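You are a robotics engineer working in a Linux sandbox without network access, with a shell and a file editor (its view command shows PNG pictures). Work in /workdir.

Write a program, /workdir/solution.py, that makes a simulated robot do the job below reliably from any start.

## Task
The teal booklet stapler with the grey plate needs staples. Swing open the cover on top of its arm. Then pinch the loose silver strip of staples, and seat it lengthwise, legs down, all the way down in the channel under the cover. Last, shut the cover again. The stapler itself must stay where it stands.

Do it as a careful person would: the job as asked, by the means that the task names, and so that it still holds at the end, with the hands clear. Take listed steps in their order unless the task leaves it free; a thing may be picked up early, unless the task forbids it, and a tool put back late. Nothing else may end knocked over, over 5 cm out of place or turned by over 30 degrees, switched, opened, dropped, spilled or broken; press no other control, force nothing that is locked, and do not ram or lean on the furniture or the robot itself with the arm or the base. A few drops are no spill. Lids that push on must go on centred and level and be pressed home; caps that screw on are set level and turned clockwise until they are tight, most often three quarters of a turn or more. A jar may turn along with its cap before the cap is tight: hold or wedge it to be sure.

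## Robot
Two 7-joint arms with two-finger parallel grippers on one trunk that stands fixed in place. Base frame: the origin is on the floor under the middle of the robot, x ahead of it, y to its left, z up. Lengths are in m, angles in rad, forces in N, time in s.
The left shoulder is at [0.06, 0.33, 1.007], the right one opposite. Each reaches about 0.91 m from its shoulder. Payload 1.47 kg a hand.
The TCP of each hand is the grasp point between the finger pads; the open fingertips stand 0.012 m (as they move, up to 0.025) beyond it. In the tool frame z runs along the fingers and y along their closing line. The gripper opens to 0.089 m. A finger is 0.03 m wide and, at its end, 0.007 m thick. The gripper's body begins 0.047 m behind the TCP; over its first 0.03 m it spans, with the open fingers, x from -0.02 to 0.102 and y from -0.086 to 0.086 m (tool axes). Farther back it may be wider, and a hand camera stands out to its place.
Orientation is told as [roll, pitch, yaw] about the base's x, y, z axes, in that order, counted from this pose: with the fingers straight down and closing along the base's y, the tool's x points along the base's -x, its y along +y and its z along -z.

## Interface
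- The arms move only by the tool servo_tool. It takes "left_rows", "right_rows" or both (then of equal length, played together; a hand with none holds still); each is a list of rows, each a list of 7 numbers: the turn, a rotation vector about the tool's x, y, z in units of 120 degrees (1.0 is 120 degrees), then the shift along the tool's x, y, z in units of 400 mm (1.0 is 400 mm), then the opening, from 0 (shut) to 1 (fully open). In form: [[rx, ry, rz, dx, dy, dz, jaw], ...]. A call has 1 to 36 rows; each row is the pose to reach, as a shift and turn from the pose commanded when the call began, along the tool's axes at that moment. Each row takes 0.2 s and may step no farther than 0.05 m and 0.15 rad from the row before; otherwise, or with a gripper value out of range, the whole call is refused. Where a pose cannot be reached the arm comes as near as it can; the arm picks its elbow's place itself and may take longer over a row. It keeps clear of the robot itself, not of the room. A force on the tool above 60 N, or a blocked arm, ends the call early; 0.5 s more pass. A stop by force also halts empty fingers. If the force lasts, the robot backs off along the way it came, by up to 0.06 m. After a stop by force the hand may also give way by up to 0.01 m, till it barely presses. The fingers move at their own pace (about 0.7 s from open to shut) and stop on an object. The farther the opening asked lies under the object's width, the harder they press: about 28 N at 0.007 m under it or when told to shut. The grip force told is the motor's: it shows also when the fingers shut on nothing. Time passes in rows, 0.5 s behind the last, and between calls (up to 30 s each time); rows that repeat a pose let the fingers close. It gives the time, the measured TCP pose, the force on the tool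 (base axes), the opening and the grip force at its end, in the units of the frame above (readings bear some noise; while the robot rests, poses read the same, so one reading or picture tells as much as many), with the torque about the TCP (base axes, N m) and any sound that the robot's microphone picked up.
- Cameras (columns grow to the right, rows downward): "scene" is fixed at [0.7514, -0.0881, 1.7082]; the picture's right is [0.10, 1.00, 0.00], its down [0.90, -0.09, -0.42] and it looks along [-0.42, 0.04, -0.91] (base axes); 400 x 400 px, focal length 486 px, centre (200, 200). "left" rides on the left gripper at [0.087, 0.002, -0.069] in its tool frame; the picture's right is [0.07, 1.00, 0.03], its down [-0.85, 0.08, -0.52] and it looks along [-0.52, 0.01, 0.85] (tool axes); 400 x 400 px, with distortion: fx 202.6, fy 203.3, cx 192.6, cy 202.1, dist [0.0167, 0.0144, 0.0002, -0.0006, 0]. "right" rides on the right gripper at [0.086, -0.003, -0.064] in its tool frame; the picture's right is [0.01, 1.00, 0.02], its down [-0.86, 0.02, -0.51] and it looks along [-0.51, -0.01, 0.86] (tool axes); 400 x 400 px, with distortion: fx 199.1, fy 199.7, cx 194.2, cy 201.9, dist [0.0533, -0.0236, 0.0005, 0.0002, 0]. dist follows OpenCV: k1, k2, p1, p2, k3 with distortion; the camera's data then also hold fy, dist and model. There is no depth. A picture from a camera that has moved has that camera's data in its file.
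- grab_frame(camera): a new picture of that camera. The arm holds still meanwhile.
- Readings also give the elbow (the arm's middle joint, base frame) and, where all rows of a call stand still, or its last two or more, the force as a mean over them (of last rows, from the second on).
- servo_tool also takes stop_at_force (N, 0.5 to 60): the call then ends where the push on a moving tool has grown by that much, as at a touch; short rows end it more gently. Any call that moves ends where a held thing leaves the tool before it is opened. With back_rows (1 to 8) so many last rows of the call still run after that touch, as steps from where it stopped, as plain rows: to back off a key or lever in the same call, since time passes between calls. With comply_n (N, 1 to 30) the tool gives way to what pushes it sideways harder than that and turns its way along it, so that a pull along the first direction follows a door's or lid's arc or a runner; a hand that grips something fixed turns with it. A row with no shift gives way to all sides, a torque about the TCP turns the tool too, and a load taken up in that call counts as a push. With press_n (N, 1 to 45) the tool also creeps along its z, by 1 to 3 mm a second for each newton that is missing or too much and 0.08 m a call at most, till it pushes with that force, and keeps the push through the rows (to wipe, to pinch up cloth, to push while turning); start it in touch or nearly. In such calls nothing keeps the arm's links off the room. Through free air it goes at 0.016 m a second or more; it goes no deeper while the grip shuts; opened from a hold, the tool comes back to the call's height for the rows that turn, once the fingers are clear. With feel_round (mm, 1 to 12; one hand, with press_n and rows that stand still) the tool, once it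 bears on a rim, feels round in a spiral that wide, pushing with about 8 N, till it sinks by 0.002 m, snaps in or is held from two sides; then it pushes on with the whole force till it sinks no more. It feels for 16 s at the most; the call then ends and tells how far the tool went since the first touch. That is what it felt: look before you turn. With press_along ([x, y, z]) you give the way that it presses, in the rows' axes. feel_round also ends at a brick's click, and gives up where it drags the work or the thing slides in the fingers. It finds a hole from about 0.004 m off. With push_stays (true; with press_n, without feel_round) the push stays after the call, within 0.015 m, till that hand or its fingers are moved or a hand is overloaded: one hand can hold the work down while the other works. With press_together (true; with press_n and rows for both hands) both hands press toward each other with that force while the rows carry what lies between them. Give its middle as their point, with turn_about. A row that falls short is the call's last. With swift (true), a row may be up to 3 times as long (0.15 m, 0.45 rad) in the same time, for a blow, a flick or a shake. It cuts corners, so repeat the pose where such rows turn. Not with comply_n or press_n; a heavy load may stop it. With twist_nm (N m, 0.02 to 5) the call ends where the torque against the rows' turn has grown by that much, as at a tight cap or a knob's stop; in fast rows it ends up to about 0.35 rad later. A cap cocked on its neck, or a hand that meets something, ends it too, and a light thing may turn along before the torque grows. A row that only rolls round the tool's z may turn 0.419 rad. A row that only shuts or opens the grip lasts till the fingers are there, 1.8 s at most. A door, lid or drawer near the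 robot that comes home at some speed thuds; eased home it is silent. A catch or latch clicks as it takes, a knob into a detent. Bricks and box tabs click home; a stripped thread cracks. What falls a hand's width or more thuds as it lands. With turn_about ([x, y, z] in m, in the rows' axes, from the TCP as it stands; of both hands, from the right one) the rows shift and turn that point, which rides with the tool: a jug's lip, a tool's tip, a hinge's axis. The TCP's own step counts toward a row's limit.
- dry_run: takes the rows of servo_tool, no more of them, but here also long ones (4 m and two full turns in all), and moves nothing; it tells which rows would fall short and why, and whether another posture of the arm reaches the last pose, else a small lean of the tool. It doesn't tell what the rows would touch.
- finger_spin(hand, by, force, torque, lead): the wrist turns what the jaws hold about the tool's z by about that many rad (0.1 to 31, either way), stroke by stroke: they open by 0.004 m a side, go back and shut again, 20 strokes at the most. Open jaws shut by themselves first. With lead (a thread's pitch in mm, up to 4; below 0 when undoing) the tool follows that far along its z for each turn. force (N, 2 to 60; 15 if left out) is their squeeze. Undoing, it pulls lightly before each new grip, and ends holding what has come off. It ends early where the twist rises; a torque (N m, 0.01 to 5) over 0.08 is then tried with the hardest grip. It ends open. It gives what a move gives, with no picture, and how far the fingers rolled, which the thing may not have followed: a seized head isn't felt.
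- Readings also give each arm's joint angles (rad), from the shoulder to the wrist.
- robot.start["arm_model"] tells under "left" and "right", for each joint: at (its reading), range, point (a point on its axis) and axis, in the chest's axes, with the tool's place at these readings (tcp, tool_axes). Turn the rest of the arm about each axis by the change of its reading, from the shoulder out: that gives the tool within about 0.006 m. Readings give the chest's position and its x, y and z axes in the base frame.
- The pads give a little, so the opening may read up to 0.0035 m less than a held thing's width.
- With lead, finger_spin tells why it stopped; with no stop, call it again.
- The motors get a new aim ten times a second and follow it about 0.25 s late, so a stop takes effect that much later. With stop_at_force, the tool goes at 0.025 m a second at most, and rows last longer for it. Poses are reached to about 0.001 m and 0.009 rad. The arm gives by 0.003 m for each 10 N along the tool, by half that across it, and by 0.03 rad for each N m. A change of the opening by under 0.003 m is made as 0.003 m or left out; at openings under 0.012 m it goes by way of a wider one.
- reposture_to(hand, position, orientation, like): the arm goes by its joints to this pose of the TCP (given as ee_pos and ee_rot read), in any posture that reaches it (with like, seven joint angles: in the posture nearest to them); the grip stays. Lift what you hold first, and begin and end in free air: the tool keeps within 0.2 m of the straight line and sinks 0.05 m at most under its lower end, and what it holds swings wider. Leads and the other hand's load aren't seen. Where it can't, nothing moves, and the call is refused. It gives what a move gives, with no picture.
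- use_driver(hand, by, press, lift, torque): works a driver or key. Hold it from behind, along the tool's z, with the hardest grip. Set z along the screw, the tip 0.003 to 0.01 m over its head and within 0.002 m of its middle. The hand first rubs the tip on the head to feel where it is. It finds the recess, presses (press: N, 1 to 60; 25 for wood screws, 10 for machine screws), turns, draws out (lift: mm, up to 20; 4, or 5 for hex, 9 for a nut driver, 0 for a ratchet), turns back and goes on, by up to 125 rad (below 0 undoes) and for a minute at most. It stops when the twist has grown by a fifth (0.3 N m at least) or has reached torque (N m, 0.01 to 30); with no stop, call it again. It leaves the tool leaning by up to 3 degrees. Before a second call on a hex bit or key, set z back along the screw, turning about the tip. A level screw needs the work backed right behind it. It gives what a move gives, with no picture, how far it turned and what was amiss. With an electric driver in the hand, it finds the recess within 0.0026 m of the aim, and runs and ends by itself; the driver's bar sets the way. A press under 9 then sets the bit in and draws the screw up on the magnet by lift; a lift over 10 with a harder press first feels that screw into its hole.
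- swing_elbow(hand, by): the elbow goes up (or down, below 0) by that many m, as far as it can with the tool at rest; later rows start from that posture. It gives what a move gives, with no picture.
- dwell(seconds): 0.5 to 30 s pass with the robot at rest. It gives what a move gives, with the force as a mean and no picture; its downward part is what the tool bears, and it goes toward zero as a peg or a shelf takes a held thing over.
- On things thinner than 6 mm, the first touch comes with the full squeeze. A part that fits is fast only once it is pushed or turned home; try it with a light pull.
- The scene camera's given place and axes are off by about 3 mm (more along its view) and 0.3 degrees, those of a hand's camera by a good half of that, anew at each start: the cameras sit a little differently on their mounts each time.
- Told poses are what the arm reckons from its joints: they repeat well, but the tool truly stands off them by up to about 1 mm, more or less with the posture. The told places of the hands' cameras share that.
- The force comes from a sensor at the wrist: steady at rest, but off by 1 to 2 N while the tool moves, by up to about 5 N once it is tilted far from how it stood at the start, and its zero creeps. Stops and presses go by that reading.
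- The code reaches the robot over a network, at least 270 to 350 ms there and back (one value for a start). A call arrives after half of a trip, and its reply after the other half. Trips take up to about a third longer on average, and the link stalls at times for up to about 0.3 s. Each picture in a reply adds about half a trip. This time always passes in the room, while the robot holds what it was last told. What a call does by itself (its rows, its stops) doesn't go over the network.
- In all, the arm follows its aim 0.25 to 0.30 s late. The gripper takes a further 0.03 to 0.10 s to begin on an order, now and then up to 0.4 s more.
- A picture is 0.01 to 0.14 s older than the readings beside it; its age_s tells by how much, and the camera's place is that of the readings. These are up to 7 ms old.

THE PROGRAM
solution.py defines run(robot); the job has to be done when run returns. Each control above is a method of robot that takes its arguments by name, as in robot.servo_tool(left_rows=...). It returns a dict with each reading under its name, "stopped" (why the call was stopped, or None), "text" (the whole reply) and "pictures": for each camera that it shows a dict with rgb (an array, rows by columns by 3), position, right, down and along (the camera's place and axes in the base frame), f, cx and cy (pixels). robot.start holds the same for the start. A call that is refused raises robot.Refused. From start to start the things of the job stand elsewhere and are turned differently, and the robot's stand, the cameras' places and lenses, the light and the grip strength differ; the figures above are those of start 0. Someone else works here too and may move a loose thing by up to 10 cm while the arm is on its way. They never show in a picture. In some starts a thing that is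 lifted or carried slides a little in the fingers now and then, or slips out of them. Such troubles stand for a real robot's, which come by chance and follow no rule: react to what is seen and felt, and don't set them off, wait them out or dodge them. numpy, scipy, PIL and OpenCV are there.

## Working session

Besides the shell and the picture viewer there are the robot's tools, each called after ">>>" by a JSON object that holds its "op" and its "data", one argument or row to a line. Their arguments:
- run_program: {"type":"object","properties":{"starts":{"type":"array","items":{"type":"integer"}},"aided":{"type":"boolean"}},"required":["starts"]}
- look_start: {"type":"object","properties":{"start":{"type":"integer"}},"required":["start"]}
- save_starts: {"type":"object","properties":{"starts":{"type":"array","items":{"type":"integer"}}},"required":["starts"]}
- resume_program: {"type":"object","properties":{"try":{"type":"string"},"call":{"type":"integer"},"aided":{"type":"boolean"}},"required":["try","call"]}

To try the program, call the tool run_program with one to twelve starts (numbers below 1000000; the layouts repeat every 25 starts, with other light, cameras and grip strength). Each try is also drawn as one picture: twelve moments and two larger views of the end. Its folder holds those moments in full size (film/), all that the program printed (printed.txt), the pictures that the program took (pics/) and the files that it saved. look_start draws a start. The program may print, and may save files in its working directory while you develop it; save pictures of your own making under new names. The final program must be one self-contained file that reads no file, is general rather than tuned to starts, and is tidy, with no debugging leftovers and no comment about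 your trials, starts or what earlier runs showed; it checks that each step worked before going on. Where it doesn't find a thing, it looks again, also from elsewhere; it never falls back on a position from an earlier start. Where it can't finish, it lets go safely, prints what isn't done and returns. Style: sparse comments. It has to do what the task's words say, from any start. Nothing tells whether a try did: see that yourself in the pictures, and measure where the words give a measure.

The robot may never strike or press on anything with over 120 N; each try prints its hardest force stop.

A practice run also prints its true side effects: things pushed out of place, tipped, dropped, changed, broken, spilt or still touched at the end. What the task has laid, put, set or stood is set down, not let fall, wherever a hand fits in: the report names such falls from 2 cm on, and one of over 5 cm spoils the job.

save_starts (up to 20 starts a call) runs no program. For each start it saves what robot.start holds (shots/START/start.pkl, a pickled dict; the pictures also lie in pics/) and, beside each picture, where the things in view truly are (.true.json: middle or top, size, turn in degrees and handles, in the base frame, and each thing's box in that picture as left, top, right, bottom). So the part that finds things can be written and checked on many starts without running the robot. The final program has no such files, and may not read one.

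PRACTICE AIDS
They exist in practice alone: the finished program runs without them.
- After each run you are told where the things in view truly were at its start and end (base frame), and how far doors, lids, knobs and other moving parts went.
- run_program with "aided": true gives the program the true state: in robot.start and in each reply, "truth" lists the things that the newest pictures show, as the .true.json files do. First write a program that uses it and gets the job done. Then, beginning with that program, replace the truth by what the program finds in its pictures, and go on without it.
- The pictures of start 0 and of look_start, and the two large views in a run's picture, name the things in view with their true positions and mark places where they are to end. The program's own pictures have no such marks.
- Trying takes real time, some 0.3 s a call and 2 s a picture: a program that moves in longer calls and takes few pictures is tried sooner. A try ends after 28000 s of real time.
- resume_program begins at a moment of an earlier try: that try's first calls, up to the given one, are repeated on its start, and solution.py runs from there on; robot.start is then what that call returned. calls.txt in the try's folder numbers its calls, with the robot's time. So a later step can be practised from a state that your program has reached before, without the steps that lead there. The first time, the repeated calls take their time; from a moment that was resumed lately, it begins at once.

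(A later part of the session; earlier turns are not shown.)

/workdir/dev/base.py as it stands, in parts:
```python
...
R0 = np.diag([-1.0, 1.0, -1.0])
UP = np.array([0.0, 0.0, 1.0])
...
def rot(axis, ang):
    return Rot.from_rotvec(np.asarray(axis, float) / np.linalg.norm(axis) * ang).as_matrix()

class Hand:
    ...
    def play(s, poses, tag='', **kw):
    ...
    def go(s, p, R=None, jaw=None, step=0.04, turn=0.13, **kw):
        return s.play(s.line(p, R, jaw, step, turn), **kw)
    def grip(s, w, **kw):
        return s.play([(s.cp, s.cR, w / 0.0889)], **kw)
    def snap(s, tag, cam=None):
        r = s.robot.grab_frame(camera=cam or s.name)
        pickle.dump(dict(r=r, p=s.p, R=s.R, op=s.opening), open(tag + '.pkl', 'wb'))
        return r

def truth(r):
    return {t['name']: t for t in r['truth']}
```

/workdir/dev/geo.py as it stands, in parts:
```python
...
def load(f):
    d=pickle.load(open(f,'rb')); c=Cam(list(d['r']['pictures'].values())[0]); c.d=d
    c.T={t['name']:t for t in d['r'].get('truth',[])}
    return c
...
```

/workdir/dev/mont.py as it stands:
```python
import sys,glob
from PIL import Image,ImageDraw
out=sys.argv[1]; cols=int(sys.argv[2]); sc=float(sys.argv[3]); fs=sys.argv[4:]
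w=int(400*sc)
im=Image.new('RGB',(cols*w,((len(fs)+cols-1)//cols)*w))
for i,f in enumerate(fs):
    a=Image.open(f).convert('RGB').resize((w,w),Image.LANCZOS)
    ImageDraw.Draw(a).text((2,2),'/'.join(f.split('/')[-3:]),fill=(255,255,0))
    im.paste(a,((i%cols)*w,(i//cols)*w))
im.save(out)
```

>>> {"op": "run_program", "data": {
  "starts": [3],
  "aided": true
}}

```text
start 3: the program ran to its end; ended at 115 s after 89 calls; force stops 0; side effects: staples a1 is still touched; picture: runs/007_start3/film.png
truly, at the start (base frame, m): stapler cover middle [0.502, 0.011, 0.869], turned to -0.0 degrees (shut 0.0, open 100.0); strip of staples middle [0.465, 0.22, 0.808], turned 164.0 degrees; stapler magazine top [0.511, 0.012, 0.852], turned 93.0 degrees; stapler arm middle [0.511, 0.012, 0.851], turned to -0.0 degrees (shut 0.0, open 11.0); tumbler middle [0.555, -0.251, 0.851], turned 178.0 degrees
truly, at the end (base frame, m): stapler cover middle [0.501, 0.012, 0.869], turned to -0.0 degrees (shut 0.0, open 100.0); strip of staples middle [0.45, 0.301, 1.077], turned 164.0 degrees; stapler magazine top [0.511, 0.013, 0.852], turned 93.0 degrees; stapler arm middle [0.511, 0.013, 0.851], turned to -0.0 degrees (shut 0.0, open 11.0); booklet stapler middle [0.542, 0.014, 0.836], turned 93.0 degrees; tumbler middle [0.555, -0.251, 0.851], turned 178.0 degrees; tag punch middle [0.763, -0.137, 0.83], turned -75.0 degrees; pencil middle [0.806, 0.156, 0.808], turned -15.0 degrees; pencil middle [0.833, 0.119, 0.808], turned -15.0 degrees; pencil middle [0.786, 0.223, 0.808], turned -3.0 degrees; treat pouch middle [0.716, 0.348, 0.809]; small parcel middle [0.721, 0.478, 0.837], turned 6.0 degrees
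truly, parts that move: stapler cover turns from 0 (shut) to 100 (open) degrees: -0 at the start, -0 to 9.8 on the way, -0 at the end; stapler arm turns from 0 (shut) to 11 (open) degrees: -0 at the start, -0 to -0 on the way, -0 at the end; postal scale tare button slides from 0 (shut) to 2 (open) mm: -0 at the start, -0 to -0 on the way, -0 at the end; tag punch lever turns from 0 (shut) to 22 (open) degrees: -0 at the start, -0 to -0 on the way, -0 at the end; embosser lever turns from 0 (shut) to 20 (open) degrees: -0 at the start, -0 to -0 on the way, -0 at the end
14, 0.836], 0)}
sw-1.0 r t 100.8 p [0.557  0.0144 0.8957] e [-0.9  0.4  2.6] re [-0.     0.001  0.   ] f [-1.2 -1.   5.3] tq [-0.07  0.11 -0.07] op 0.0319 16.8 m 0.100
    {'stapler cover': (-0.0, [0.425, 0.008, 0.853], [0.502, 0.012, 0.869], None), 'stapler arm': (-0.0, [0.437, 0.009, 0.84], [0.511, 0.013, 0.851], None), 'booklet stapler': (None, None, [0.542, 0.014, 0.836], 0)}
sw-1.5 r t 102.9 p [0.5572 0.0144 0.8955] e [-1.   0.4  3.5] re [-0.     0.002  0.   ] f [-1.3 -1.1  5.7] tq [-0.13  0.12  0.06] op 0.0319 16.6 m 0.098
    {'stapler cover': (-0.0, [0.425, 0.008, 0.853], [0.502, 0.012, 0.869], None), 'stapler arm': (-0.0, [0.437, 0.009, 0.84], [0.511, 0.013, 0.851], None), 'booklet stapler': (None, None, [0.542, 0.014, 0.836], 0)}
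sw-2.0 r t 105.0 p [0.5572 0.0144 0.8955] e [-1.3  0.4  4.7] re [ 0.    -0.007  0.   ] f [-2.3 -1.8  7.1] tq [ 0.04  0.09 -0.01] op 0.0319 16.9 m 0.098
    {'stapler cover': (-0.0, [0.425, 0.008, 0.853], [0.502, 0.012, 0.869], None), 'stapler arm': (-0.0, [0.437, 0.009, 0.84], [0.511, 0.013, 0.851], None), 'booklet stapler': (None, None, [0.542, 0.014, 0.836], 0)}
sw-3.0 r t 107.1 p [0.5582 0.0149 0.8954] e [-0.9  0.8  6.9] re [ 0.    -0.003  0.   ] f [-3.4 -1.9  9.7] tq [-0.05  0.06 -0.01] op 0.0319 16.8 m 0.093
    {'stapler cover': (-0.0, [0.425, 0.008, 0.853], [0.502, 0.012, 0.869], None), 'stapler arm': (-0.0, [0.438, 0.009, 0.84], [0.512, 0.013, 0.851], None), 'booklet stapler': (None, None, [0.543, 0.015, 0.836], 0)}
sw-1.0 r t 109.2 p [0.5577 0.0149 0.8953] e [-0.2  0.9  2.2] re [ 0.002 -0.001 -0.002] f [2.7 1.  3.5] tq [0.   0.07 0.  ] op 0.0319 16.3 m 0.100
    {'stapler cover': (-0.0, [0.425, 0.008, 0.853], [0.502, 0.012, 0.869], None), 'stapler arm': (-0.0, [0.438, 0.009, 0.84], [0.512, 0.013, 0.851], None), 'booklet stapler': (None, None, [0.543, 0.015, 0.836], 0)}
sw0.0 r t 111.2 p [0.5565 0.0143 0.8953] e [-0.7  0.3 -0.2] re [ 0.002  0.002 -0.002] f [-0.5 -0.2 -0.6] tq [-0.1  -0.02 -0.09] op 0.0319 16.4 m 0.104
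    {'stapler cover': (0.0, [0.425, 0.008, 0.853], [0.501, 0.012, 0.869], None), 'stapler arm': (-0.0, [0.437, 0.009, 0.84], [0.511, 0.013, 0.851], None), 'booklet stapler': (None, None, [0.542, 0.014, 0.836], 0)}
 r t 112.9 p [0.5564 0.0144 0.8963] e [-0.8  0.4  0.8] re [ 0.002  0.002 -0.002] f [ 0.   0.1 -0.2] tq [ 0.   -0.03 -0.01] op 0.0595 0.0 m 0.103
 r t 114.1 p [0.5562 0.0142 0.9554] e [-1.   0.2 -0.1] re [-0.     0.002 -0.002] f [ 0.   0.2 -0.5] tq [-0.02 -0.03 -0.02] op 0.0595 0.0 m 0.086
```

```bash
cd /workdir && R=runs/007_start3; grep -E "touch|W |TEXT|STOP|grip|strip" $R/printed.txt | cut -c1-200 | head -40; grep -A1 "^sw" $R/printed.txt | sed -E "s/ r t .* e \[/ e [/; s/ re \[[^]]*\]//; s/op .*//; s/'stapler arm.*//" | paste - - | cut -c1-170 | head -20; python3 dev/mont.py dev/m.png 4 1.1 $(ls $R/pics/*_left.png | sed -n '2p;3p;4p;5p;9p;11p;12p;13p')
```

```text
touch l t 17.2 p [0.4645 0.2202 0.8175] e [-0.5  0.2  7.5] re [0.001 0.005 0.001] f [0.4 0.  0.5] tq [-0.02  0.02 -0.01] op 0.0888 0.2 m 0.300
    TEXT stopped in row 22 (left hand): the force on the tool changed by as much as was asked; the commanded pose now lies on the row's line, as far along as the tool got
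   STOP stopped in row 22 (left hand): the force on the tool changed by as much as was asked; the commanded pose now lies on the row's line, as far along as the tool got
   W 0.0889 ext 0.012499999999999956
touch l t 22.7 p [0.4648 0.2196 0.8266] e [-0.2 -0.4 16.6] re [-0.003 -0.001 -0.   ] f [ 0.3 -0.2  0.6] tq [0.03 0.06 0.  ] op 0.0595 0.1 m 0.300
    TEXT stopped in row 13 (left hand): the force on the tool changed by as much as was asked; the commanded pose now lies on the row's line, as far along as the tool got
   STOP stopped in row 13 (left hand): the force on the tool changed by as much as was asked; the commanded pose now lies on the row's line, as far along as the tool got
   W 0.06 ext 0.021599999999999953
touch l t 27.4 p [0.4655 0.2202 0.8292] e [ 0.5  0.2 19.2] re [ 0.004 -0.004 -0.   ] f [0.2 0.2 0.3] tq [-0.02  0.01  0.  ] op 0.0449 0.0 m 0.299
    TEXT stopped in row 10 (left hand): the force on the tool changed by as much as was asked; the commanded pose now lies on the row's line, as far along as the tool got
   STOP stopped in row 10 (left hand): the force on the tool changed by as much as was asked; the commanded pose now lies on the row's line, as far along as the tool got
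   W 0.045 ext 0.0242
touch l t 32.0 p [0.4643 0.22   0.8302] e [-0.7  0.  20.2] re [-0.003  0.001 -0.   ] f [0.  0.2 0.3] tq [-0.02 -0.02  0.  ] op 0.0316 0.1 m 0.299
    TEXT stopped in row 9 (left hand): the force on the tool changed by as much as was asked; the commanded pose now lies on the row's line, as far along as the tool got
   STOP stopped in row 9 (left hand): the force on the tool changed by as much as was asked; the commanded pose now lies on the row's line, as far along as the tool got
   W 0.032 ext 0.0252
touch l t 36.5 p [0.4653 0.2205 0.8305] e [ 0.3  0.5 20.5] re [-0.003  0.001 -0.   ] f [0.1 0.  0.4] tq [0.01 0.02 0.  ] op 0.0248 0.0 m 0.298
    TEXT stopped in row 8 (left hand): the force on the tool changed by as much as was asked; the commanded pose now lies on the row's line, as far along as the tool got
   STOP stopped in row 8 (left hand): the force on the tool changed by as much as was asked; the commanded pose now lies on the row's line, as far along as the tool got
   W 0.025 ext 0.025499999999999967
touch l t 41.1 p [0.4654 0.2195 0.8307] e [ 0.4 -0.5 20.7] re [ 0.005 -0.004  0.001] f [0.  0.1 0.3] tq [0.   0.01 0.  ] op 0.0196 0.1 m 0.298
    TEXT stopped in row 9 (left hand): the force on the tool changed by as much as was asked; the commanded pose now lies on the row's line, as far along as the tool got
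   STOP stopped in row 9 (left hand): the force on the tool changed by as much as was asked; the commanded pose now lies on the row's line, as far along as the tool got
   W 0.02 ext 0.025699999999999945
grip l t 44.0 p [0.4655 0.2195 0.8307] e [ 0.1  0.  -0.5] re [-0.    -0.001 -0.   ] f [-0.1  0.   0. ] tq [-0.01 -0.01  0.  ] op 0.0127 15.5 m 0.298
{'name': 'strip of staples', 'centre': [0.465, 0.22, 0.838], 'size': [0.052, 0.013, 0.006], 'yaw': 164.0, 'tilt': 0, 'foot_top_z': [0.835, 0.841]}
{'name': 'strip of staples', 'centre': [0.45, 0.301, 1.077], 'size': [0.052, 0.013, 0.006], 'yaw': 164.0, 'tilt': 0, 'foot_top_z': [1.074, 1.08]}
grip r t 61.8 p [0.5569 0.0141 0.8958] e [-0.3  0.1  0.3] re [0.    0.    0.002] f [0.4 0.2 0. ] tq [-0.05  0.04  0.08] op 0.0319 16.3 m 0.103
    TEXT heard: click
sw0.5 e [ 0.1  0.2 -0.7] f [ 0.2  0.3 -2.2] tq [ 0.09 -0.06 -0.07] 	    {'stapler cover': (0.0, [0.425, 0.008, 0.853], [0.502, 0.012, 0.869], None), 
sw1.0 e [-0.6  0.4 -1.7] f [ 0.6 -0.9 -4.7] tq [ 0.01 -0.04 -0.01] 	    {'stapler cover': (0.1, [0.424, 0.008, 0.853], [0.501, 0.012, 0.869], None), 
sw1.5 e [-0.5  0.7 -0.7] f [-1.  -0.1 -3.5] tq [ 0.04 -0.11  0.04] 	    {'stapler cover': (1.1, [0.425, 0.008, 0.853], [0.501, 0.012, 0.87], None), 
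sw2.0 e [0.2 0.6 1.2] f [2.8 0.7 2.9] tq [-0.01 -0.01 -0.02] 	    {'stapler cover': (2.2, [0.425, 0.008, 0.853], [0.501, 0.012, 0.872], None), 
sw3.0 e [-1.2  0.2 -0.4] f [ 0.3 -0.4 -1.3] tq [-0.06  0.   -0.08] 	    {'stapler cover': (2.6, [0.424, 0.008, 0.853], [0.5, 0.012, 0.872], None), 
sw4.0 e [-0.9  0.8  0.2] f [-1.5 -0.2 -2.4] tq [-0.04 -0.12 -0.04] 	    {'stapler cover': (4.0, [0.424, 0.008, 0.853], [0.5, 0.012, 0.874], None), 
sw6.0 e [0.  0.7 0.7] f [0.  0.3 0.1] tq [-0.1   0.03 -0.13] 	    {'stapler cover': (6.0, [0.425, 0.008, 0.853], [0.5, 0.012, 0.877], None), 
sw10.0 e [-0.3  0.6  0.1] f [ 2.   0.6 -0.4] tq [ 0.05 -0.14  0.02] 	    {'stapler cover': (9.8, [0.425, 0.008, 0.853], [0.498, 0.012, 0.882], None), 
sw6.0 e [-0.8  0.7  1.1] f [1.3 0.3 1. ] tq [-0.05  0.1   0.02] 	    {'stapler cover': (6.3, [0.425, 0.008, 0.853], [0.499, 0.012, 0.877], None), 
sw4.0 e [-0.7  0.7  0.8] f [0.3 0.1 0.4] tq [ 0.13  0.03 -0.03] 	    {'stapler cover': (4.2, [0.425, 0.008, 0.853], [0.5, 0.012, 0.874], None), 
sw3.0 e [-0.7  0.7  0.7] f [ 0.6  0.4 -0.6] tq [0.16 0.01 0.08] 	    {'stapler cover': (3.0, [0.425, 0.008, 0.853], [0.5, 0.012, 0.873], None), 
sw2.0 e [-0.8  0.5  1.2] f [-1.2  1.6  1.1] tq [-0.07  0.07 -0.13] 	    {'stapler cover': (2.3, [0.425, 0.008, 0.853], [0.501, 0.012, 0.872], None), 
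sw1.5 e [-0.9  0.3  1.8] f [-1.   0.3  2.7] tq [-0.15  0.08 -0.04] 	    {'stapler cover': (2.0, [0.425, 0.008, 0.853], [0.501, 0.012, 0.871], None), 
sw1.0 e [-0.8  0.3  1.5] f [0.4 0.4 2.6] tq [ 0.    0.09 -0.02] 	    {'stapler cover': (1.5, [0.425, 0.008, 0.853], [0.501, 0.012, 0.871], None), 
sw0.5 e [-1.   0.1  2. ] f [0.2 0.  3.8] tq [-0.07  0.09  0.06] 	    {'stapler cover': (1.1, [0.425, 0.008, 0.853], [0.501, 0.012, 0.87], None), 
sw0.0 e [-0.8  0.1  1.8] f [ 0.5 -0.4  2.9] tq [0.03 0.13 0.01] 	    TEXT heard: click
--	sw-0.5 e [-1.   0.1  2.8] f [-0.8 -1.2  4.1] tq [ 0.06  0.11 -0.03] 
    {'stapler cover': (0.4, [0.425, 0.008, 0.853], [0.501, 0.012, 0.869], None), 	sw-1.0 e [-0.9  0.4  2.6] f [-1.2 -1.   5.3] tq [-0.07  0.11 -0.07] 
    {'stapler cover': (-0.0, [0.425, 0.008, 0.853], [0.502, 0.012, 0.869], None), 	sw-1.5 e [-1.   0.4  3.5] f [-1.3 -1.1  5.7] tq [-0.13  0.12  0.06] 
    {'stapler cover': (-0.0, [0.425, 0.008, 0.853], [0.502, 0.012, 0.869], None), 	sw-2.0 e [-1.3  0.4  4.7] f [-2.3 -1.8  7.1] tq [ 0.04  0.09 -0.01] 
```

View /workdir/dev/m.png

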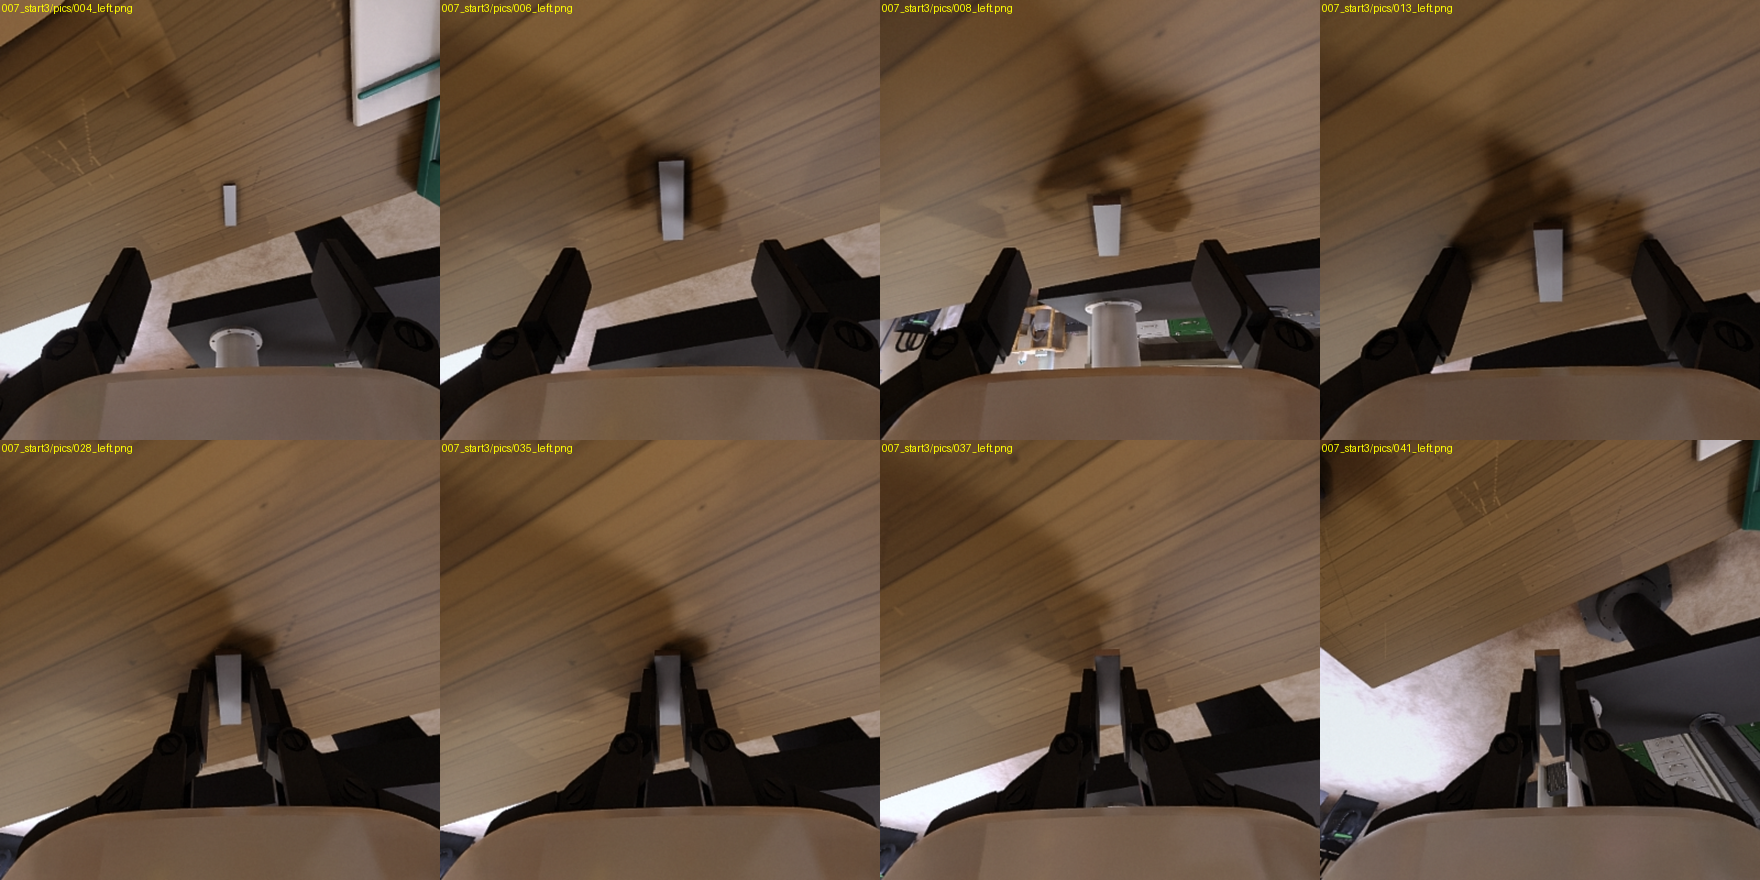

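```bash
cd /workdir && cat > dev/ex4.py <<'E'

def run(robot):
    L, H = Hand(robot, 'left'), Hand(robot, 'right')
    L.jaw = 0.010 / 0.0889
    T = truth(H.snap('a'))
    c = T['stapler cover']
    piv = np.array(c['pivot']); h = np.array(c['handles'][0])
    yaw = np.arctan2(*(h - piv)[1::-1])
    S = rot(UP, yaw)
    def show(r):
        t = truth(r)
        print('   ', {k[-6:]: (t[k].get('now'), t[k]['centre'], t[k].get('tilt')) for k in ('stapler cover', 'stapler arm', 'booklet stapler', 'strip of staples') if k in t})
    G = np.array([0.135, 0, 0.0]); inc = np.radians(11.3)
    Rg = rot(UP, np.pi) @ R0
    def at(a, back=0.0):
        Q = S @ rot(Y, -a - inc)
        R = S @ rot(Y, -max(0, a - 0.5)) @ Rg
        return piv + Q @ G - (back + 0.016) * R[:, 2], R
    # arm spring
    H.go(*at(0, 0.03), jaw=0.0)
    H.go(*at(0, 0.0), step=0.001, stop_at_force=2, tag='top')
    for k in range(6):
        H.go(H.cp - 0.002 * UP, tag='press'); show(H.snap('p%d' % k))
    H.go(*at(0, 0.04)); H.grip(0.06)
    H.go(*at(0), step=0.02)
    H.grip(0.03)
    a = 0
    for b in np.radians([4, 15, 30, 50, 75, 97]):
        n = max(4, int(abs(b - a) / 0.06) + 1)
        H.play([(*at(x), H.jaw) for x in np.linspace(a, b, n + 1)[1:]] + [(*at(b), H.jaw)] * 2, tag='sw%.1f' % np.degrees(b))
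        a = b
        show(H.snap('sw%d' % H.last['time']))
    H.grip(0.06); H.go(*at(a, 0.04)); H.go(H.cp + 0.07 * UP)
    H.go(piv + S @ [0.12, 0, 0.2], S @ Rg); H.snap('o1')
    H.go(piv + S @ [0.12, 0, 0.1], S @ Rg); H.snap('o2')
    H.go(piv + S @ [0.125, 0, 0.025], S @ Rg, jaw=0.5); H.snap('o3')
    H.grip(0.01, tag='arm')
    for k in range(5):
        H.go(H.cp + 0.002 * UP, tag='weigh')
    show(H.snap('o4'))
    H.go(H.cp - 0.01 * UP, step=0.002)
    H.grip(0.06)
    H.go(H.cp + 0.2 * UP)
    H.go([0.5, -0.02, 1.12], rot(UP, np.pi / 2) @ rot(Y, -1.0) @ R0, jaw=1.0)
    R = L.cR
    L.go([0.5, 0.25, 1.15], rot(UP, np.pi) @ R0)
    L.go([0.5, 0.06, 1.12], rot([1, 0, 0], -1.4) @ rot(UP, np.pi) @ R0)
    H.snap('u1')
    L.go([0.5, 0.04, 1.10], rot([1, 0, 0], -0.9) @ rot(UP, np.pi) @ R0)
    H.snap('u2')
    L.go([0.5, 0.25, 1.15], rot(UP, np.pi) @ R0)
    H.go([0.4, -0.35, 1.15], S @ Rg)
    R = S @ rot(Y, -np.radians(11)) @ Rg
    def over(hh):
        return piv + S @ [0.087, 0, -0.0005] - (hh + 0.0257) * R[:, 2]
    L.go(over(0.1) + 0.12 * UP, R)
    L.go(over(0.06), R); L.snap('h60')
    L.go(over(0.02), R); L.snap('h20')
    L.go(over(-0.002), step=0.001, stop_at_force=2, tag='rim')
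    print('tip height over floor', (over(0) - L.p) @ R[:, 2]); show(L.snap('h0'))
    L.grip(0.018); show(L.snap('r0'))
    L.go(over(0.03), R, step=0.01); L.grip(0.06); show(L.snap('r1'))
    L.go(over(0.08), S @ Rg, step=0.02); show(L.snap('r2'))
E
cat dev/base.py dev/ex4.py > solution.py
```

```text
(no output)
```

>>> {"op": "resume_program", "data": {
  "try": "007_start3",
  "call": 89,
  "aided": true
}}

```text
start 3: the program ran to its end; ended at 211 s after 72 calls; force stops 0; side effects: none; picture: runs/008_start3/film.png
truly, at the start (base frame, m): stapler cover middle [0.502, 0.011, 0.869], turned to -0.0 degrees (shut 0.0, open 100.0); strip of staples middle [0.465, 0.22, 0.808], turned 164.0 degrees; stapler magazine top [0.511, 0.012, 0.852], turned 93.0 degrees; stapler arm middle [0.511, 0.012, 0.851], turned to -0.0 degrees (shut 0.0, open 11.0); tumbler middle [0.555, -0.251, 0.851], turned 178.0 degrees
truly, at the end (base frame, m): stapler cover middle [0.397, 0.007, 0.926], turned to 98.7 degrees (shut 0.0, open 100.0); strip of staples middle [0.456, 0.009, 0.844], turned -177.0 degrees; stapler magazine top [0.511, 0.013, 0.852], turned 93.0 degrees; stapler arm middle [0.511, 0.013, 0.851], turned to -0.0 degrees (shut 0.0, open 11.0); booklet stapler middle [0.542, 0.015, 0.836], turned 93.0 degrees; tumbler middle [0.555, -0.251, 0.851], turned 178.0 degrees; tag punch middle [0.763, -0.137, 0.83], turned -75.0 degrees; pencil middle [0.806, 0.156, 0.808], turned -15.0 degrees; pencil middle [0.833, 0.119, 0.808], turned -15.0 degrees; pencil middle [0.786, 0.223, 0.808], turned -3.0 degrees; treat pouch middle [0.716, 0.348, 0.809]
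truly, parts that move: stapler cover turns from 0 (shut) to 100 (open) degrees: -0 at the start, -0 to 98.7 on the way, 98.7 at the end; stapler arm turns from 0 (shut) to 11 (open) degrees: -0 at the start, -0 to 1 on the way, -0 at the end; postal scale tare button slides from 0 (shut) to 2 (open) mm: -0 at the start, -0 to -0 on the way, -0 at the end; tag punch lever turns from 0 (shut) to 22 (open) degrees: -0 at the start, -0 to -0 on the way, -0 at the end; embosser lever turns from 0 (shut) to 20 (open) degrees: -0 at the start, -0 to -0 on the way, -0 at the end
002 -0.003  0.004] f [ 0.3 -0.1  0.2] tq [0.   0.03 0.  ] op 0.0127 15.8 m 0.111
 r t 193.9 p [ 0.4017 -0.3519  1.1484] e [ 1.7 -1.9 -1.6] re [0.009 0.005 0.008] f [ 0.3  0.3 -0.4] tq [-0.03  0.03 -0.01] op 0.0883 0.0 m 0.177
 l t 196.1 p [0.4874 0.0112 1.0956] e [-0.5 -0.1 -0.3] re [ 0.    -0.002  0.002] f [ 0.  -0.3  0.4] tq [0.04 0.01 0.01] op 0.0127 15.9 m 0.119
 l t 197.8 p [0.4957 0.0118 0.9362] e [ 0.1  0.1 -0.4] re [ 0.    -0.003  0.002] f [ 0.2 -0.1  0.3] tq [0.01 0.04 0.  ] op 0.0127 15.3 m 0.192
 l t 199.2 p [0.5032 0.0112 0.8979] e [ 0.  -0.9  0.5] re [ 0.    -0.003  0.002] f [0.1 0.1 0.7] tq [ 0.    0.02 -0.03] op 0.0127 15.3 m 0.198
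rim l t 203.3 p [0.5049 0.0116 0.8873] e [-2.5 -0.7 11.5] re [ 0.    -0.002  0.002] f [-0.1  0.3  0.6] tq [-0.02  0.   -0.02] op 0.0127 15.1 m 0.199
    TEXT stopped in row 14 (left hand): the force on the tool changed by as much as was asked; the commanded pose now lies on the row's line, as far along as the tool got
   STOP stopped in row 14 (left hand): the force on the tool changed by as much as was asked; the commanded pose now lies on the row's line, as far along as the tool got
tip height over floor 0.009800338612485911
    {' cover': (98.7, [0.397, 0.007, 0.926], None), 'er arm': (-0.0, [0.511, 0.013, 0.851], None), 'tapler': (None, [0.542, 0.015, 0.836], 0), 'taples': (None, [0.509, 0.012, 0.865], 11)}
 l t 205.0 p [0.5048 0.0115 0.8874] e [-0.1 -0.1  0.1] re [0. 0. 0.] f [-0.1  0.2  0.2] tq [-0.04 -0.01 -0.01] op 0.018 0.1 m 0.199
    {' cover': (98.7, [0.397, 0.007, 0.926], None), 'er arm': (-0.0, [0.511, 0.013, 0.851], None), 'tapler': (None, [0.542, 0.015, 0.836], 0), 'taples': (None, [0.456, 0.009, 0.844], 11)}
 l t 206.8 p [0.5011 0.0125 0.9075] e [-0.2  0.5  0.3] re [ 0.    -0.002  0.002] f [0.2 0.1 0. ] tq [-0.02  0.01 -0.02] op 0.018 0.1 m 0.197
 l t 208.3 p [0.5012 0.0125 0.9072] e [-0.1  0.5  0. ] re [ 0.    -0.002  0.002] f [0.2 0.1 0. ] tq [-0.02  0.01 -0.01] op 0.0604 0.1 m 0.197
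    {' cover': (98.7, [0.397, 0.007, 0.926], None), 'er arm': (-0.0, [0.511, 0.013, 0.851], None), 'tapler': (None, [0.542, 0.015, 0.836], 0), 'taples': (None, [0.456, 0.009, 0.844], 11)}
 l t 210.2 p [0.4914 0.0113 0.9561] e [-0.3 -0.2 -0.2] re [ 0.002 -0.002 -0.004] f [ 0.1 -0.1 -0.3] tq [ 0.03  0.01 -0.01] op 0.0604 0.0 m 0.149
    {' cover': (98.7, [0.397, 0.007, 0.926], None), 'er arm': (-0.0, [0.511, 0.013, 0.851], None), 'tapler': (None, [0.542, 0.015, 0.836], 0), 'taples': (None, [0.456, 0.009, 0.844], 11)}
```

```bash
cd /workdir && R=runs/008_start3; grep -A1 -E "^(top|press|sw|weigh|arm)" $R/printed.txt | sed -E "s/ r t [0-9.]* p/ p/; s/ re \[[^]]*\]//; s/ m .*//" | grep -v -E "^--|TEXT st"| cut -c1-150 | head -40; cat > dev/pk.py <<'E'
import sys,pickle
from PIL import Image,ImageDraw
out=sys.argv[1]; cols=int(sys.argv[2]); sc=float(sys.argv[3]); D=sys.argv[4]; fs=sys.argv[5:]
w=int(400*sc)
im=Image.new('RGB',(cols*w,((len(fs)+cols-1)//cols)*w))
for i,f in enumerate(fs):
    d=pickle.load(open(D+'/'+f+'.pkl','rb'))
    a=Image.fromarray(list(d['r']['pictures'].values())[0]['rgb']).resize((w,w),Image.LANCZOS)
    ImageDraw.Draw(a).text((2,2),f,fill=(255,255,0))
    im.paste(a,((i%cols)*w,(i//cols)*w))
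im.save(out)
E
python3 dev/pk.py dev/m.png 4 1.15 $R u1 u2 o2 h60 h20 h0 r1 r2
```

```text
top p [0.5584 0.0151 0.9136] e [ 1.2  0.1 18.1] f [-0.4  0.1  0.6] tq [-0.01 -0.02 -0.02] op 0.0 22.1
press p [0.5583 0.0152 0.9136] e [-0.1  0.1  2. ] f [-1.1 -0.3  3. ] tq [-0.02 -0.06 -0.02] op 0.0 21.7
    {' cover': (-0.0, [0.501, 0.012, 0.869], None), 'er arm': (-0.0, [0.511, 0.013, 0.851], None), 'tapler': (None, [0.542, 0.014, 0.836], 0), 'taples
press p [0.5585 0.0153 0.9135] e [0.1 0.2 3.9] f [-2.2 -1.1  5.8] tq [-0.04 -0.04 -0.04] op 0.0 22.4
    {' cover': (-0.0, [0.501, 0.012, 0.869], None), 'er arm': (-0.0, [0.511, 0.013, 0.851], None), 'tapler': (None, [0.542, 0.014, 0.836], 0), 'taples
press p [0.5584 0.0153 0.9134] e [0.  0.2 5.8] f [-1.8 -0.6  8.1] tq [-0.02 -0.09 -0.03] op 0.0 22.1
    {' cover': (-0.0, [0.501, 0.012, 0.869], None), 'er arm': (-0.0, [0.511, 0.013, 0.851], None), 'tapler': (None, [0.542, 0.014, 0.836], 0), 'taples
press p [0.5585 0.0153 0.9131] e [0.1 0.2 7.5] f [-3.  -1.4 10.8] tq [-0.03 -0.11 -0.04] op 0.0 22.0
    {' cover': (-0.0, [0.501, 0.012, 0.869], None), 'er arm': (0.1, [0.511, 0.013, 0.851], None), 'tapler': (None, [0.542, 0.014, 0.836], 0), 'taples'
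press p [0.5586 0.0153 0.912 ] e [0.2 0.2 8.4] f [-3.3 -1.6 11.7] tq [-0.05 -0.11 -0.04] op 0.0 22.1
    {' cover': (-0.0, [0.502, 0.012, 0.868], None), 'er arm': (0.6, [0.511, 0.013, 0.851], None), 'tapler': (None, [0.542, 0.014, 0.836], 0), 'taples'
press p [0.5591 0.0154 0.9108] e [0.7 0.3 9.2] f [-3.4 -1.8 12.5] tq [-0.06 -0.11 -0.04] op 0.0 21.9
    {' cover': (-0.0, [0.502, 0.012, 0.868], None), 'er arm': (1.0, [0.511, 0.013, 0.85], None), 'tapler': (None, [0.542, 0.014, 0.836], 0), 'taples':
sw4.0 p [0.5545 0.0149 0.9042] e [-0.5  0.1 -0.4] f [ 1.8  1.  -0.1] tq [-0.05 -0.09 -0.02] op 0.0319 16.3
    {' cover': (4.1, [0.5, 0.012, 0.874], None), 'er arm': (-0.0, [0.511, 0.013, 0.851], None), 'tapler': (None, [0.542, 0.015, 0.836], 0), 'taples': 
sw15.0 p [0.545  0.0139 0.9275] e [-0.9 -0.5 -1.3] f [-0.1  0.  -1.7] tq [-0.07 -0.08 -0.06] op 0.0319 16.5
    {' cover': (15.6, [0.493, 0.012, 0.889], None), 'er arm': (-0.0, [0.51, 0.013, 0.851], None), 'tapler': (None, [0.541, 0.014, 0.836], 0), 'taples'
sw30.0 p [0.5252 0.0128 0.9577] e [-0.7 -0.5 -0.4] f [-0.1  0.2 -0.3] tq [-0.21  0.01 -0.01] op 0.0319 16.6
    {' cover': (32.0, [0.48, 0.011, 0.907], None), 'er arm': (-0.0, [0.51, 0.013, 0.851], None), 'tapler': (None, [0.541, 0.014, 0.836], 0), 'taples':
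sw50.0 p [0.4836 0.01   0.9864] e [-0.3 -1.1  0.1] f [ 1.7 -1.2  0.3] tq [-0.01  0.   -0.02] op 0.0319 16.3
    {' cover': (52.4, [0.458, 0.009, 0.923], None), 'er arm': (-0.0, [0.511, 0.012, 0.851], None), 'tapler': (None, [0.542, 0.014, 0.836], 0), 'taples
sw75.0 p [0.4216 0.0071 0.9984] e [-0.5 -0.7 -0.4] f [ 1.3  0.3 -0.5] tq [ 0.05  0.05 -0.03] op 0.0319 16.3
    {' cover': (77.0, [0.426, 0.008, 0.931], None), 'er arm': (-0.0, [0.511, 0.012, 0.851], None), 'tapler': (None, [0.542, 0.014, 0.836], 0), 'taples
sw97.0 p [0.3677 0.0038 0.9873] e [-0.1 -1.2  0.2] f [1.7 0.2 1.2] tq [ 0.11  0.02 -0.06] op 0.0319 16.9
    {' cover': (98.6, [0.396, 0.006, 0.926], None), 'er arm': (-0.0, [0.51, 0.012, 0.851], None), 'tapler': (None, [0.541, 0.014, 0.836], 0), 'taples'
arm p [0.5491 0.0139 0.8772] e [-0.7 -0.7 -0.8] f [-0.7 -0.6  1. ] tq [-0.15  0.04 -0.03] op 0.0248 28.0
weigh p [0.5492 0.014  0.8772] e [-0.6 -0.6 -2.8] f [-0.6 -0.9 -3.7] tq [ 0.    0.   -0.03] op 0.0248 28.3
weigh p [0.5489 0.014  0.8772] e [-0.9 -0.6 -4.8] f [-0.1  0.2 -9. ] tq [-0.01 -0.11 -0.02] op 0.0248 27.8
weigh p [0.5491 0.014  0.8793] e [-0.7 -0.6 -4.7] f [-0.1  0.4 -9.9] tq [-0.07 -0.05 -0.02] op 0.0248 27.9
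weigh p [0.5495 0.0145 0.8818] e [-0.3 -0.1 -4.2] f [  0.1   0.4 -10.2] tq [-0.05  0.02 -0.02] op 0.0248 27.9
weigh p [0.5485 0.0141 0.8845] e [-1.3 -0.5 -3.5] f [ -0.6  -0.3 -11.2] tq [-0.04 -0.03 -0.02] op 0.0248 27.8
    {' cover': (98.7, [0.4, 0.007, 0.942], None), 'er arm': (-0.0, [0.511, 0.013, 0.862], None), 'tapler': (None, [0.541, 0.015, 0.845], 2), 'taples':
```

View /workdir/dev/m.png

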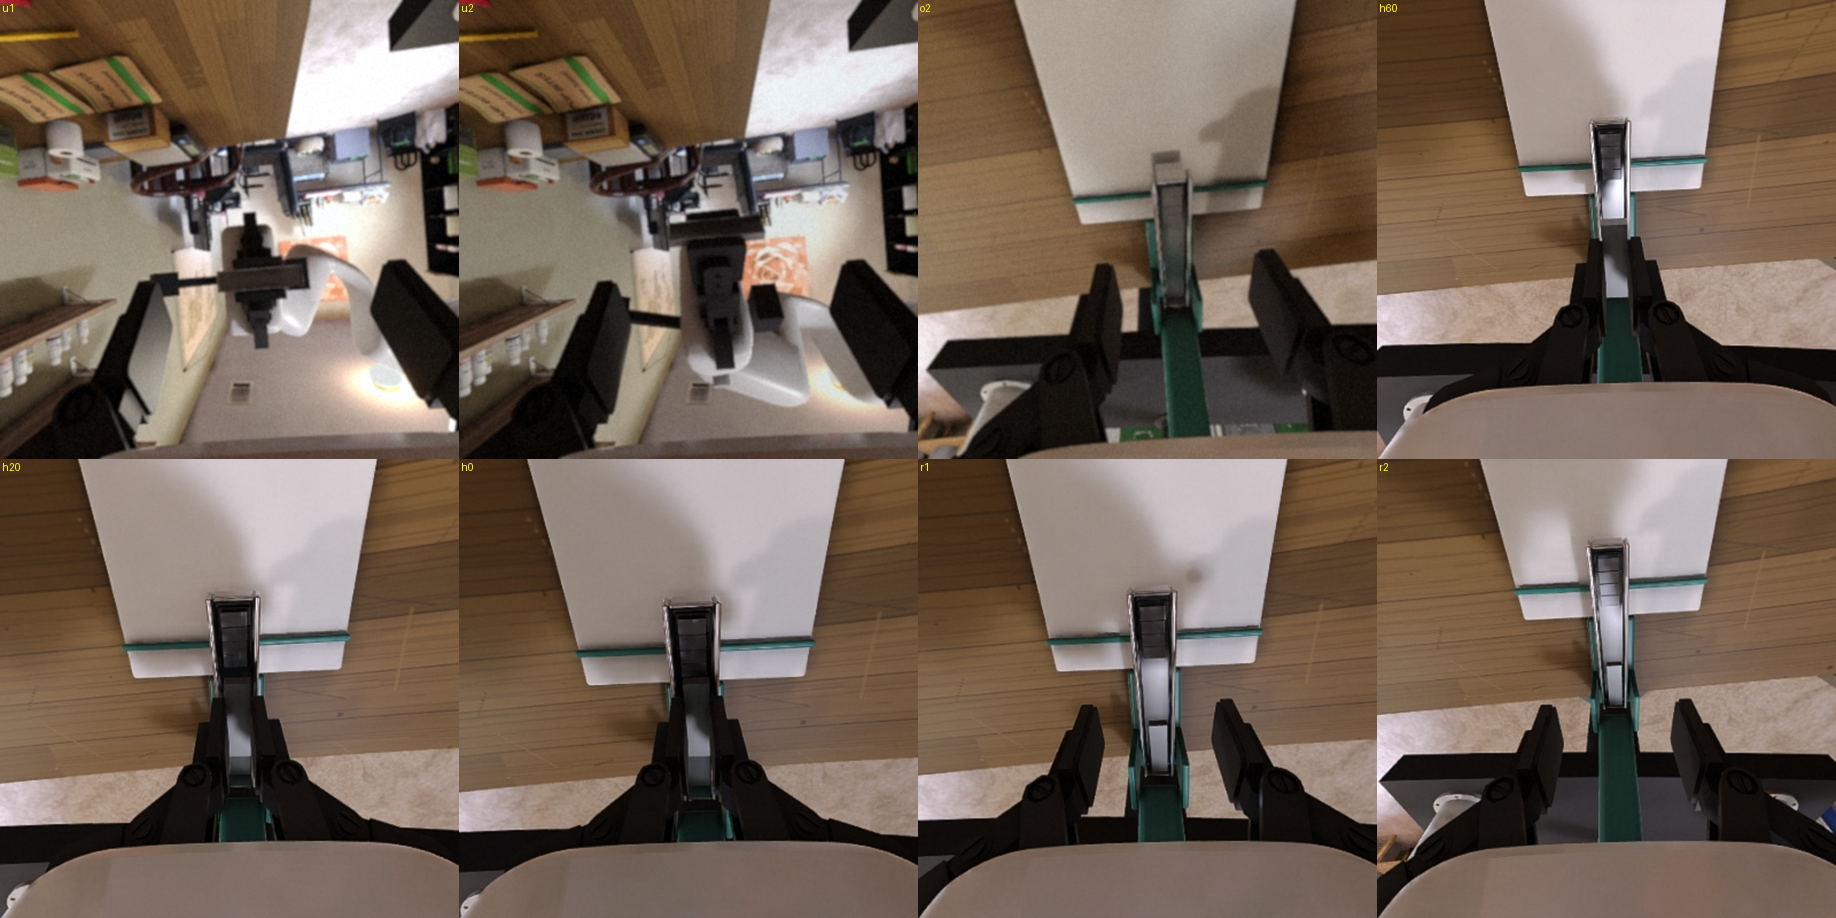

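```bash
cd /workdir && cat > dev/crop.py <<'E'
import sys,pickle
from PIL import Image
import numpy as np
out=sys.argv[1]; sc=int(sys.argv[2]); g=float(sys.argv[3]); a=sys.argv[4:]
ims=[]
for i in range(0,len(a),5):
    if a[i].endswith('.pkl'): im=Image.fromarray(list(pickle.load(open(a[i],'rb'))['r']['pictures'].values())[0]['rgb'])
    else: im=Image.open(a[i]).convert('RGB')
    im=im.crop(tuple(map(int,a[i+1:i+5])))
    im=Image.fromarray((255*(np.asarray(im)/255.)**g).astype('uint8'))
    ims.append(im.resize((im.width*sc,im.height*sc),Image.BICUBIC))
o=Image.new('RGB',(sum(i.width for i in ims),max(i.height for i in ims)));x=0
for i in ims: o.paste(i,(x,0));x+=i.width
o.save(out)
E
R=runs/008_start3; python3 dev/crop.py dev/m.png 4 0.6 $R/u1.pkl 175 190 285 290 $R/u2.pkl 170 160 280 260 runs/007_start3/s3.pkl 175 160 245 250 $R/r1.pkl 165 105 245 290 $R/h0.pkl 165 115 245 300
```

```text
(no output)
```

View /workdir/dev/m.png

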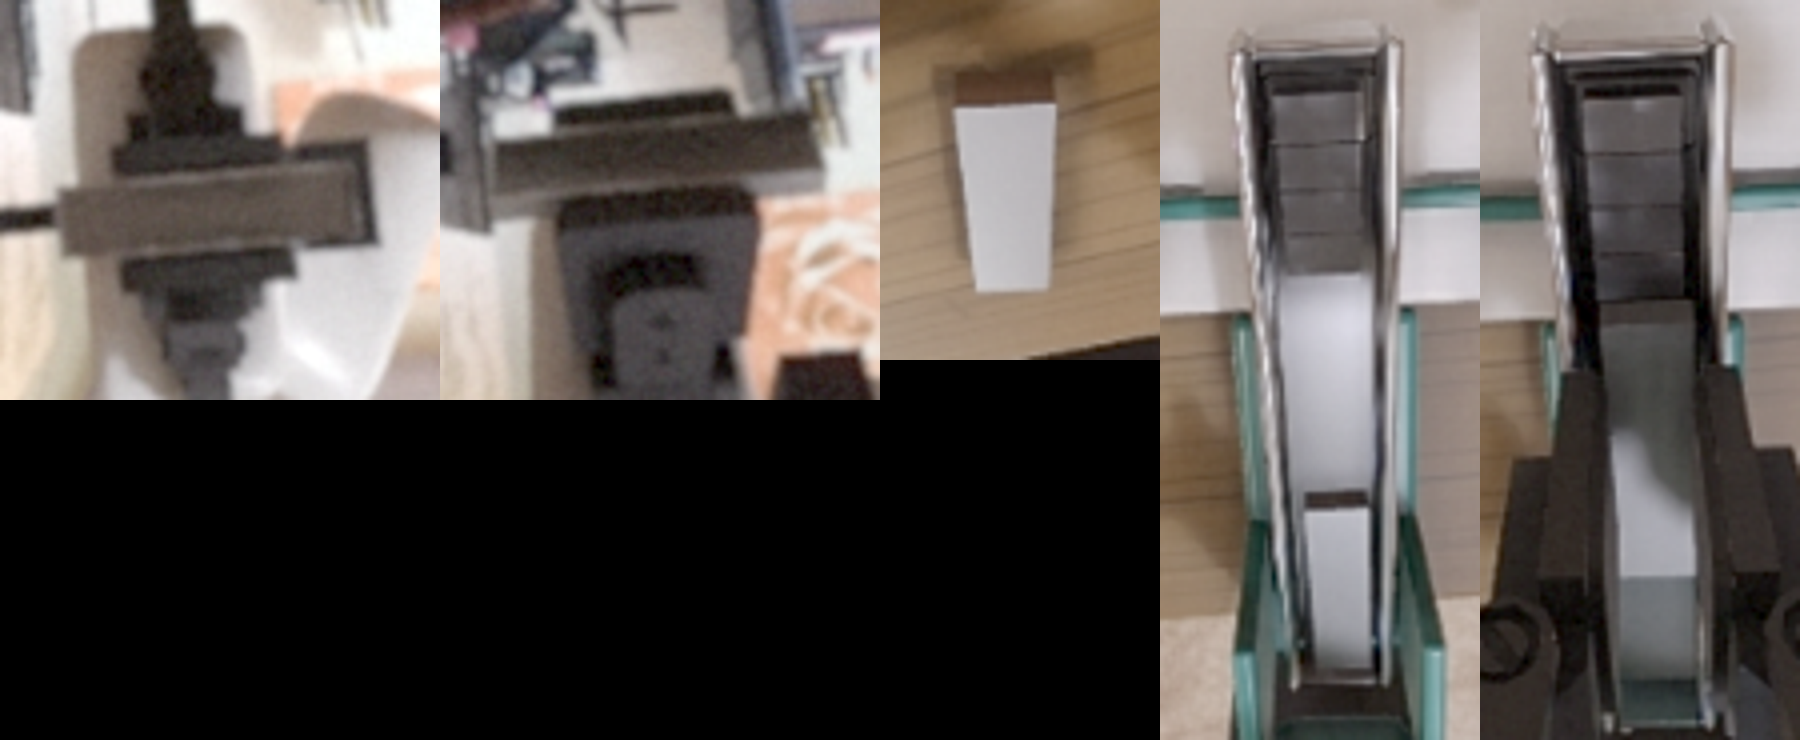

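```bash
cd /workdir && tail -16 runs/008_start3/calls.txt | tr '\n' ';'; cat > dev/ex5.py <<'E'

def run(robot):
    L, H = Hand(robot, 'left'), Hand(robot, 'right')
    L.jaw = 0.010 / 0.0889
    T = truth(L.snap('a'))
    c = T['stapler cover']
    piv = np.array(c['pivot'])
    S = rot(UP, np.radians(3))
    Q = S @ rot(Y, -np.radians(11))
    def show(r):
        t = truth(r).get('strip of staples')
        print('  STRIP', r.get('time'), t and (Q.T @ (t['centre'] - piv) * 1000, t['tilt'], t['yaw']))
    R = Q @ rot(UP, np.pi) @ R0
    def over(hh):
        return piv + Q @ [XX, 0, -0.017] - (hh + 0.0257) * R[:, 2]
    L.go(over(0.015), R)
    L.go(over(-0.002), step=0.001, stop_at_force=2, tag='rim')
    show(L.snap('h0'))
    r = L.grip(0.016); show(r)
    for k in range(3): show(L.snap('r%d' % k))
    L.go(over(0.03), R, step=0.01); show(L.snap('r5'))
XX = 0.108
E
cat dev/base.py dev/ex5.py > solution.py
```

```text
146 190.1 s servo_tool;147 193.9 s servo_tool;148 196.1 s servo_tool;149 197.8 s servo_tool;150 198.1 s grab_frame;151 199.2 s servo_tool;152 199.6 s grab_frame;153 203.3 s servo_tool;154 203.6 s grab_frame;155 205.0 s servo_tool;156 205.3 s grab_frame;157 206.8 s servo_tool;158 208.3 s servo_tool;159 208.6 s grab_frame;160 210.2 s servo_tool;161 210.4 s grab_frame;
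```

>>> {"op": "resume_program", "data": {
  "try": "008_start3",
  "call": 151,
  "aided": true
}}

```text
start 3: the program ran to its end; ended at 208 s after 10 calls; force stops 0; side effects: none; picture: runs/009_start3/film.png
truly, at the start (base frame, m): stapler cover middle [0.502, 0.011, 0.869], turned to -0.0 degrees (shut 0.0, open 100.0); strip of staples middle [0.465, 0.22, 0.808], turned 164.0 degrees; stapler magazine top [0.511, 0.012, 0.852], turned 93.0 degrees; stapler arm middle [0.511, 0.012, 0.851], turned to -0.0 degrees (shut 0.0, open 11.0); tumbler middle [0.555, -0.251, 0.851], turned 178.0 degrees
truly, at the end (base frame, m): stapler cover middle [0.397, 0.007, 0.926], turned to 98.7 degrees (shut 0.0, open 100.0); strip of staples middle [0.456, 0.013, 0.844], turned -176.0 degrees; stapler magazine top [0.511, 0.013, 0.852], turned 93.0 degrees; stapler arm middle [0.511, 0.013, 0.851], turned to -0.0 degrees (shut 0.0, open 11.0); booklet stapler middle [0.542, 0.015, 0.836], turned 93.0 degrees; tumbler middle [0.555, -0.251, 0.851], turned 178.0 degrees; tag punch middle [0.763, -0.137, 0.83], turned -75.0 degrees; pencil middle [0.806, 0.156, 0.808], turned -15.0 degrees; pencil middle [0.833, 0.119, 0.808], turned -15.0 degrees; pencil middle [0.786, 0.223, 0.808], turned -3.0 degrees; treat pouch middle [0.716, 0.348, 0.809]
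truly, parts that move: stapler cover turns from 0 (shut) to 100 (open) degrees: -0 at the start, -0 to 98.7 on the way, 98.7 at the end; stapler arm turns from 0 (shut) to 11 (open) degrees: -0 at the start, -0 to 1 on the way, -0 at the end
 l t 200.7 p [0.526  0.0146 0.8966] e [-0.4  0.3 -0.3] re [ 0.001  0.    -0.004] f [0.2 0.1 0.2] tq [-0.04  0.03 -0.01] op 0.0127 14.8 m 0.182
rim l t 203.0 p [0.5277 0.0149 0.8916] e [-1.9  0.4 11.4] re [ 0.003  0.002 -0.005] f [ 0.  -0.2  0.7] tq [0.   0.01 0.  ] op 0.0127 16.1 m 0.182
    TEXT stopped in row 7 (left hand): the force on the tool changed by as much as was asked; the commanded pose now lies on the row's line, as far along as the tool got
   STOP stopped in row 7 (left hand): the force on the tool changed by as much as was asked; the commanded pose now lies on the row's line, as far along as the tool got
  STRIP None (array([107.2711,   0.4442,  -4.5519]), 11, -177.0)
 l t 205.0 p [0.5278 0.0149 0.8917] e [0.1 0.  0.1] re [0. 0. 0.] f [0.  0.  0.4] tq [-0.01 -0.03  0.  ] op 0.0161 0.0 m 0.182
  STRIP 205.0 (array([ 66.7766,   2.4329, -13.9988]), 11, -177.0)
  STRIP None (array([ 56.5922,   2.9563, -14.0566]), 11, -177.0)
  STRIP None (array([ 41.2641,   2.7427, -14.1332]), 11, -176.0)
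  STRIP None (array([ 28.877 ,   2.3721, -14.7816]), 11, -176.0)
 l t 207.8 p [0.5231 0.014  0.9115] e [-0.4 -0.2 -0.1] re [0.002 0.    0.004] f [0.3 0.1 0. ] tq [-0.01  0.04 -0.01] op 0.0161 0.1 m 0.180
  STRIP None (array([ 28.877 ,   2.3721, -14.7816]), 11, -176.0)
```

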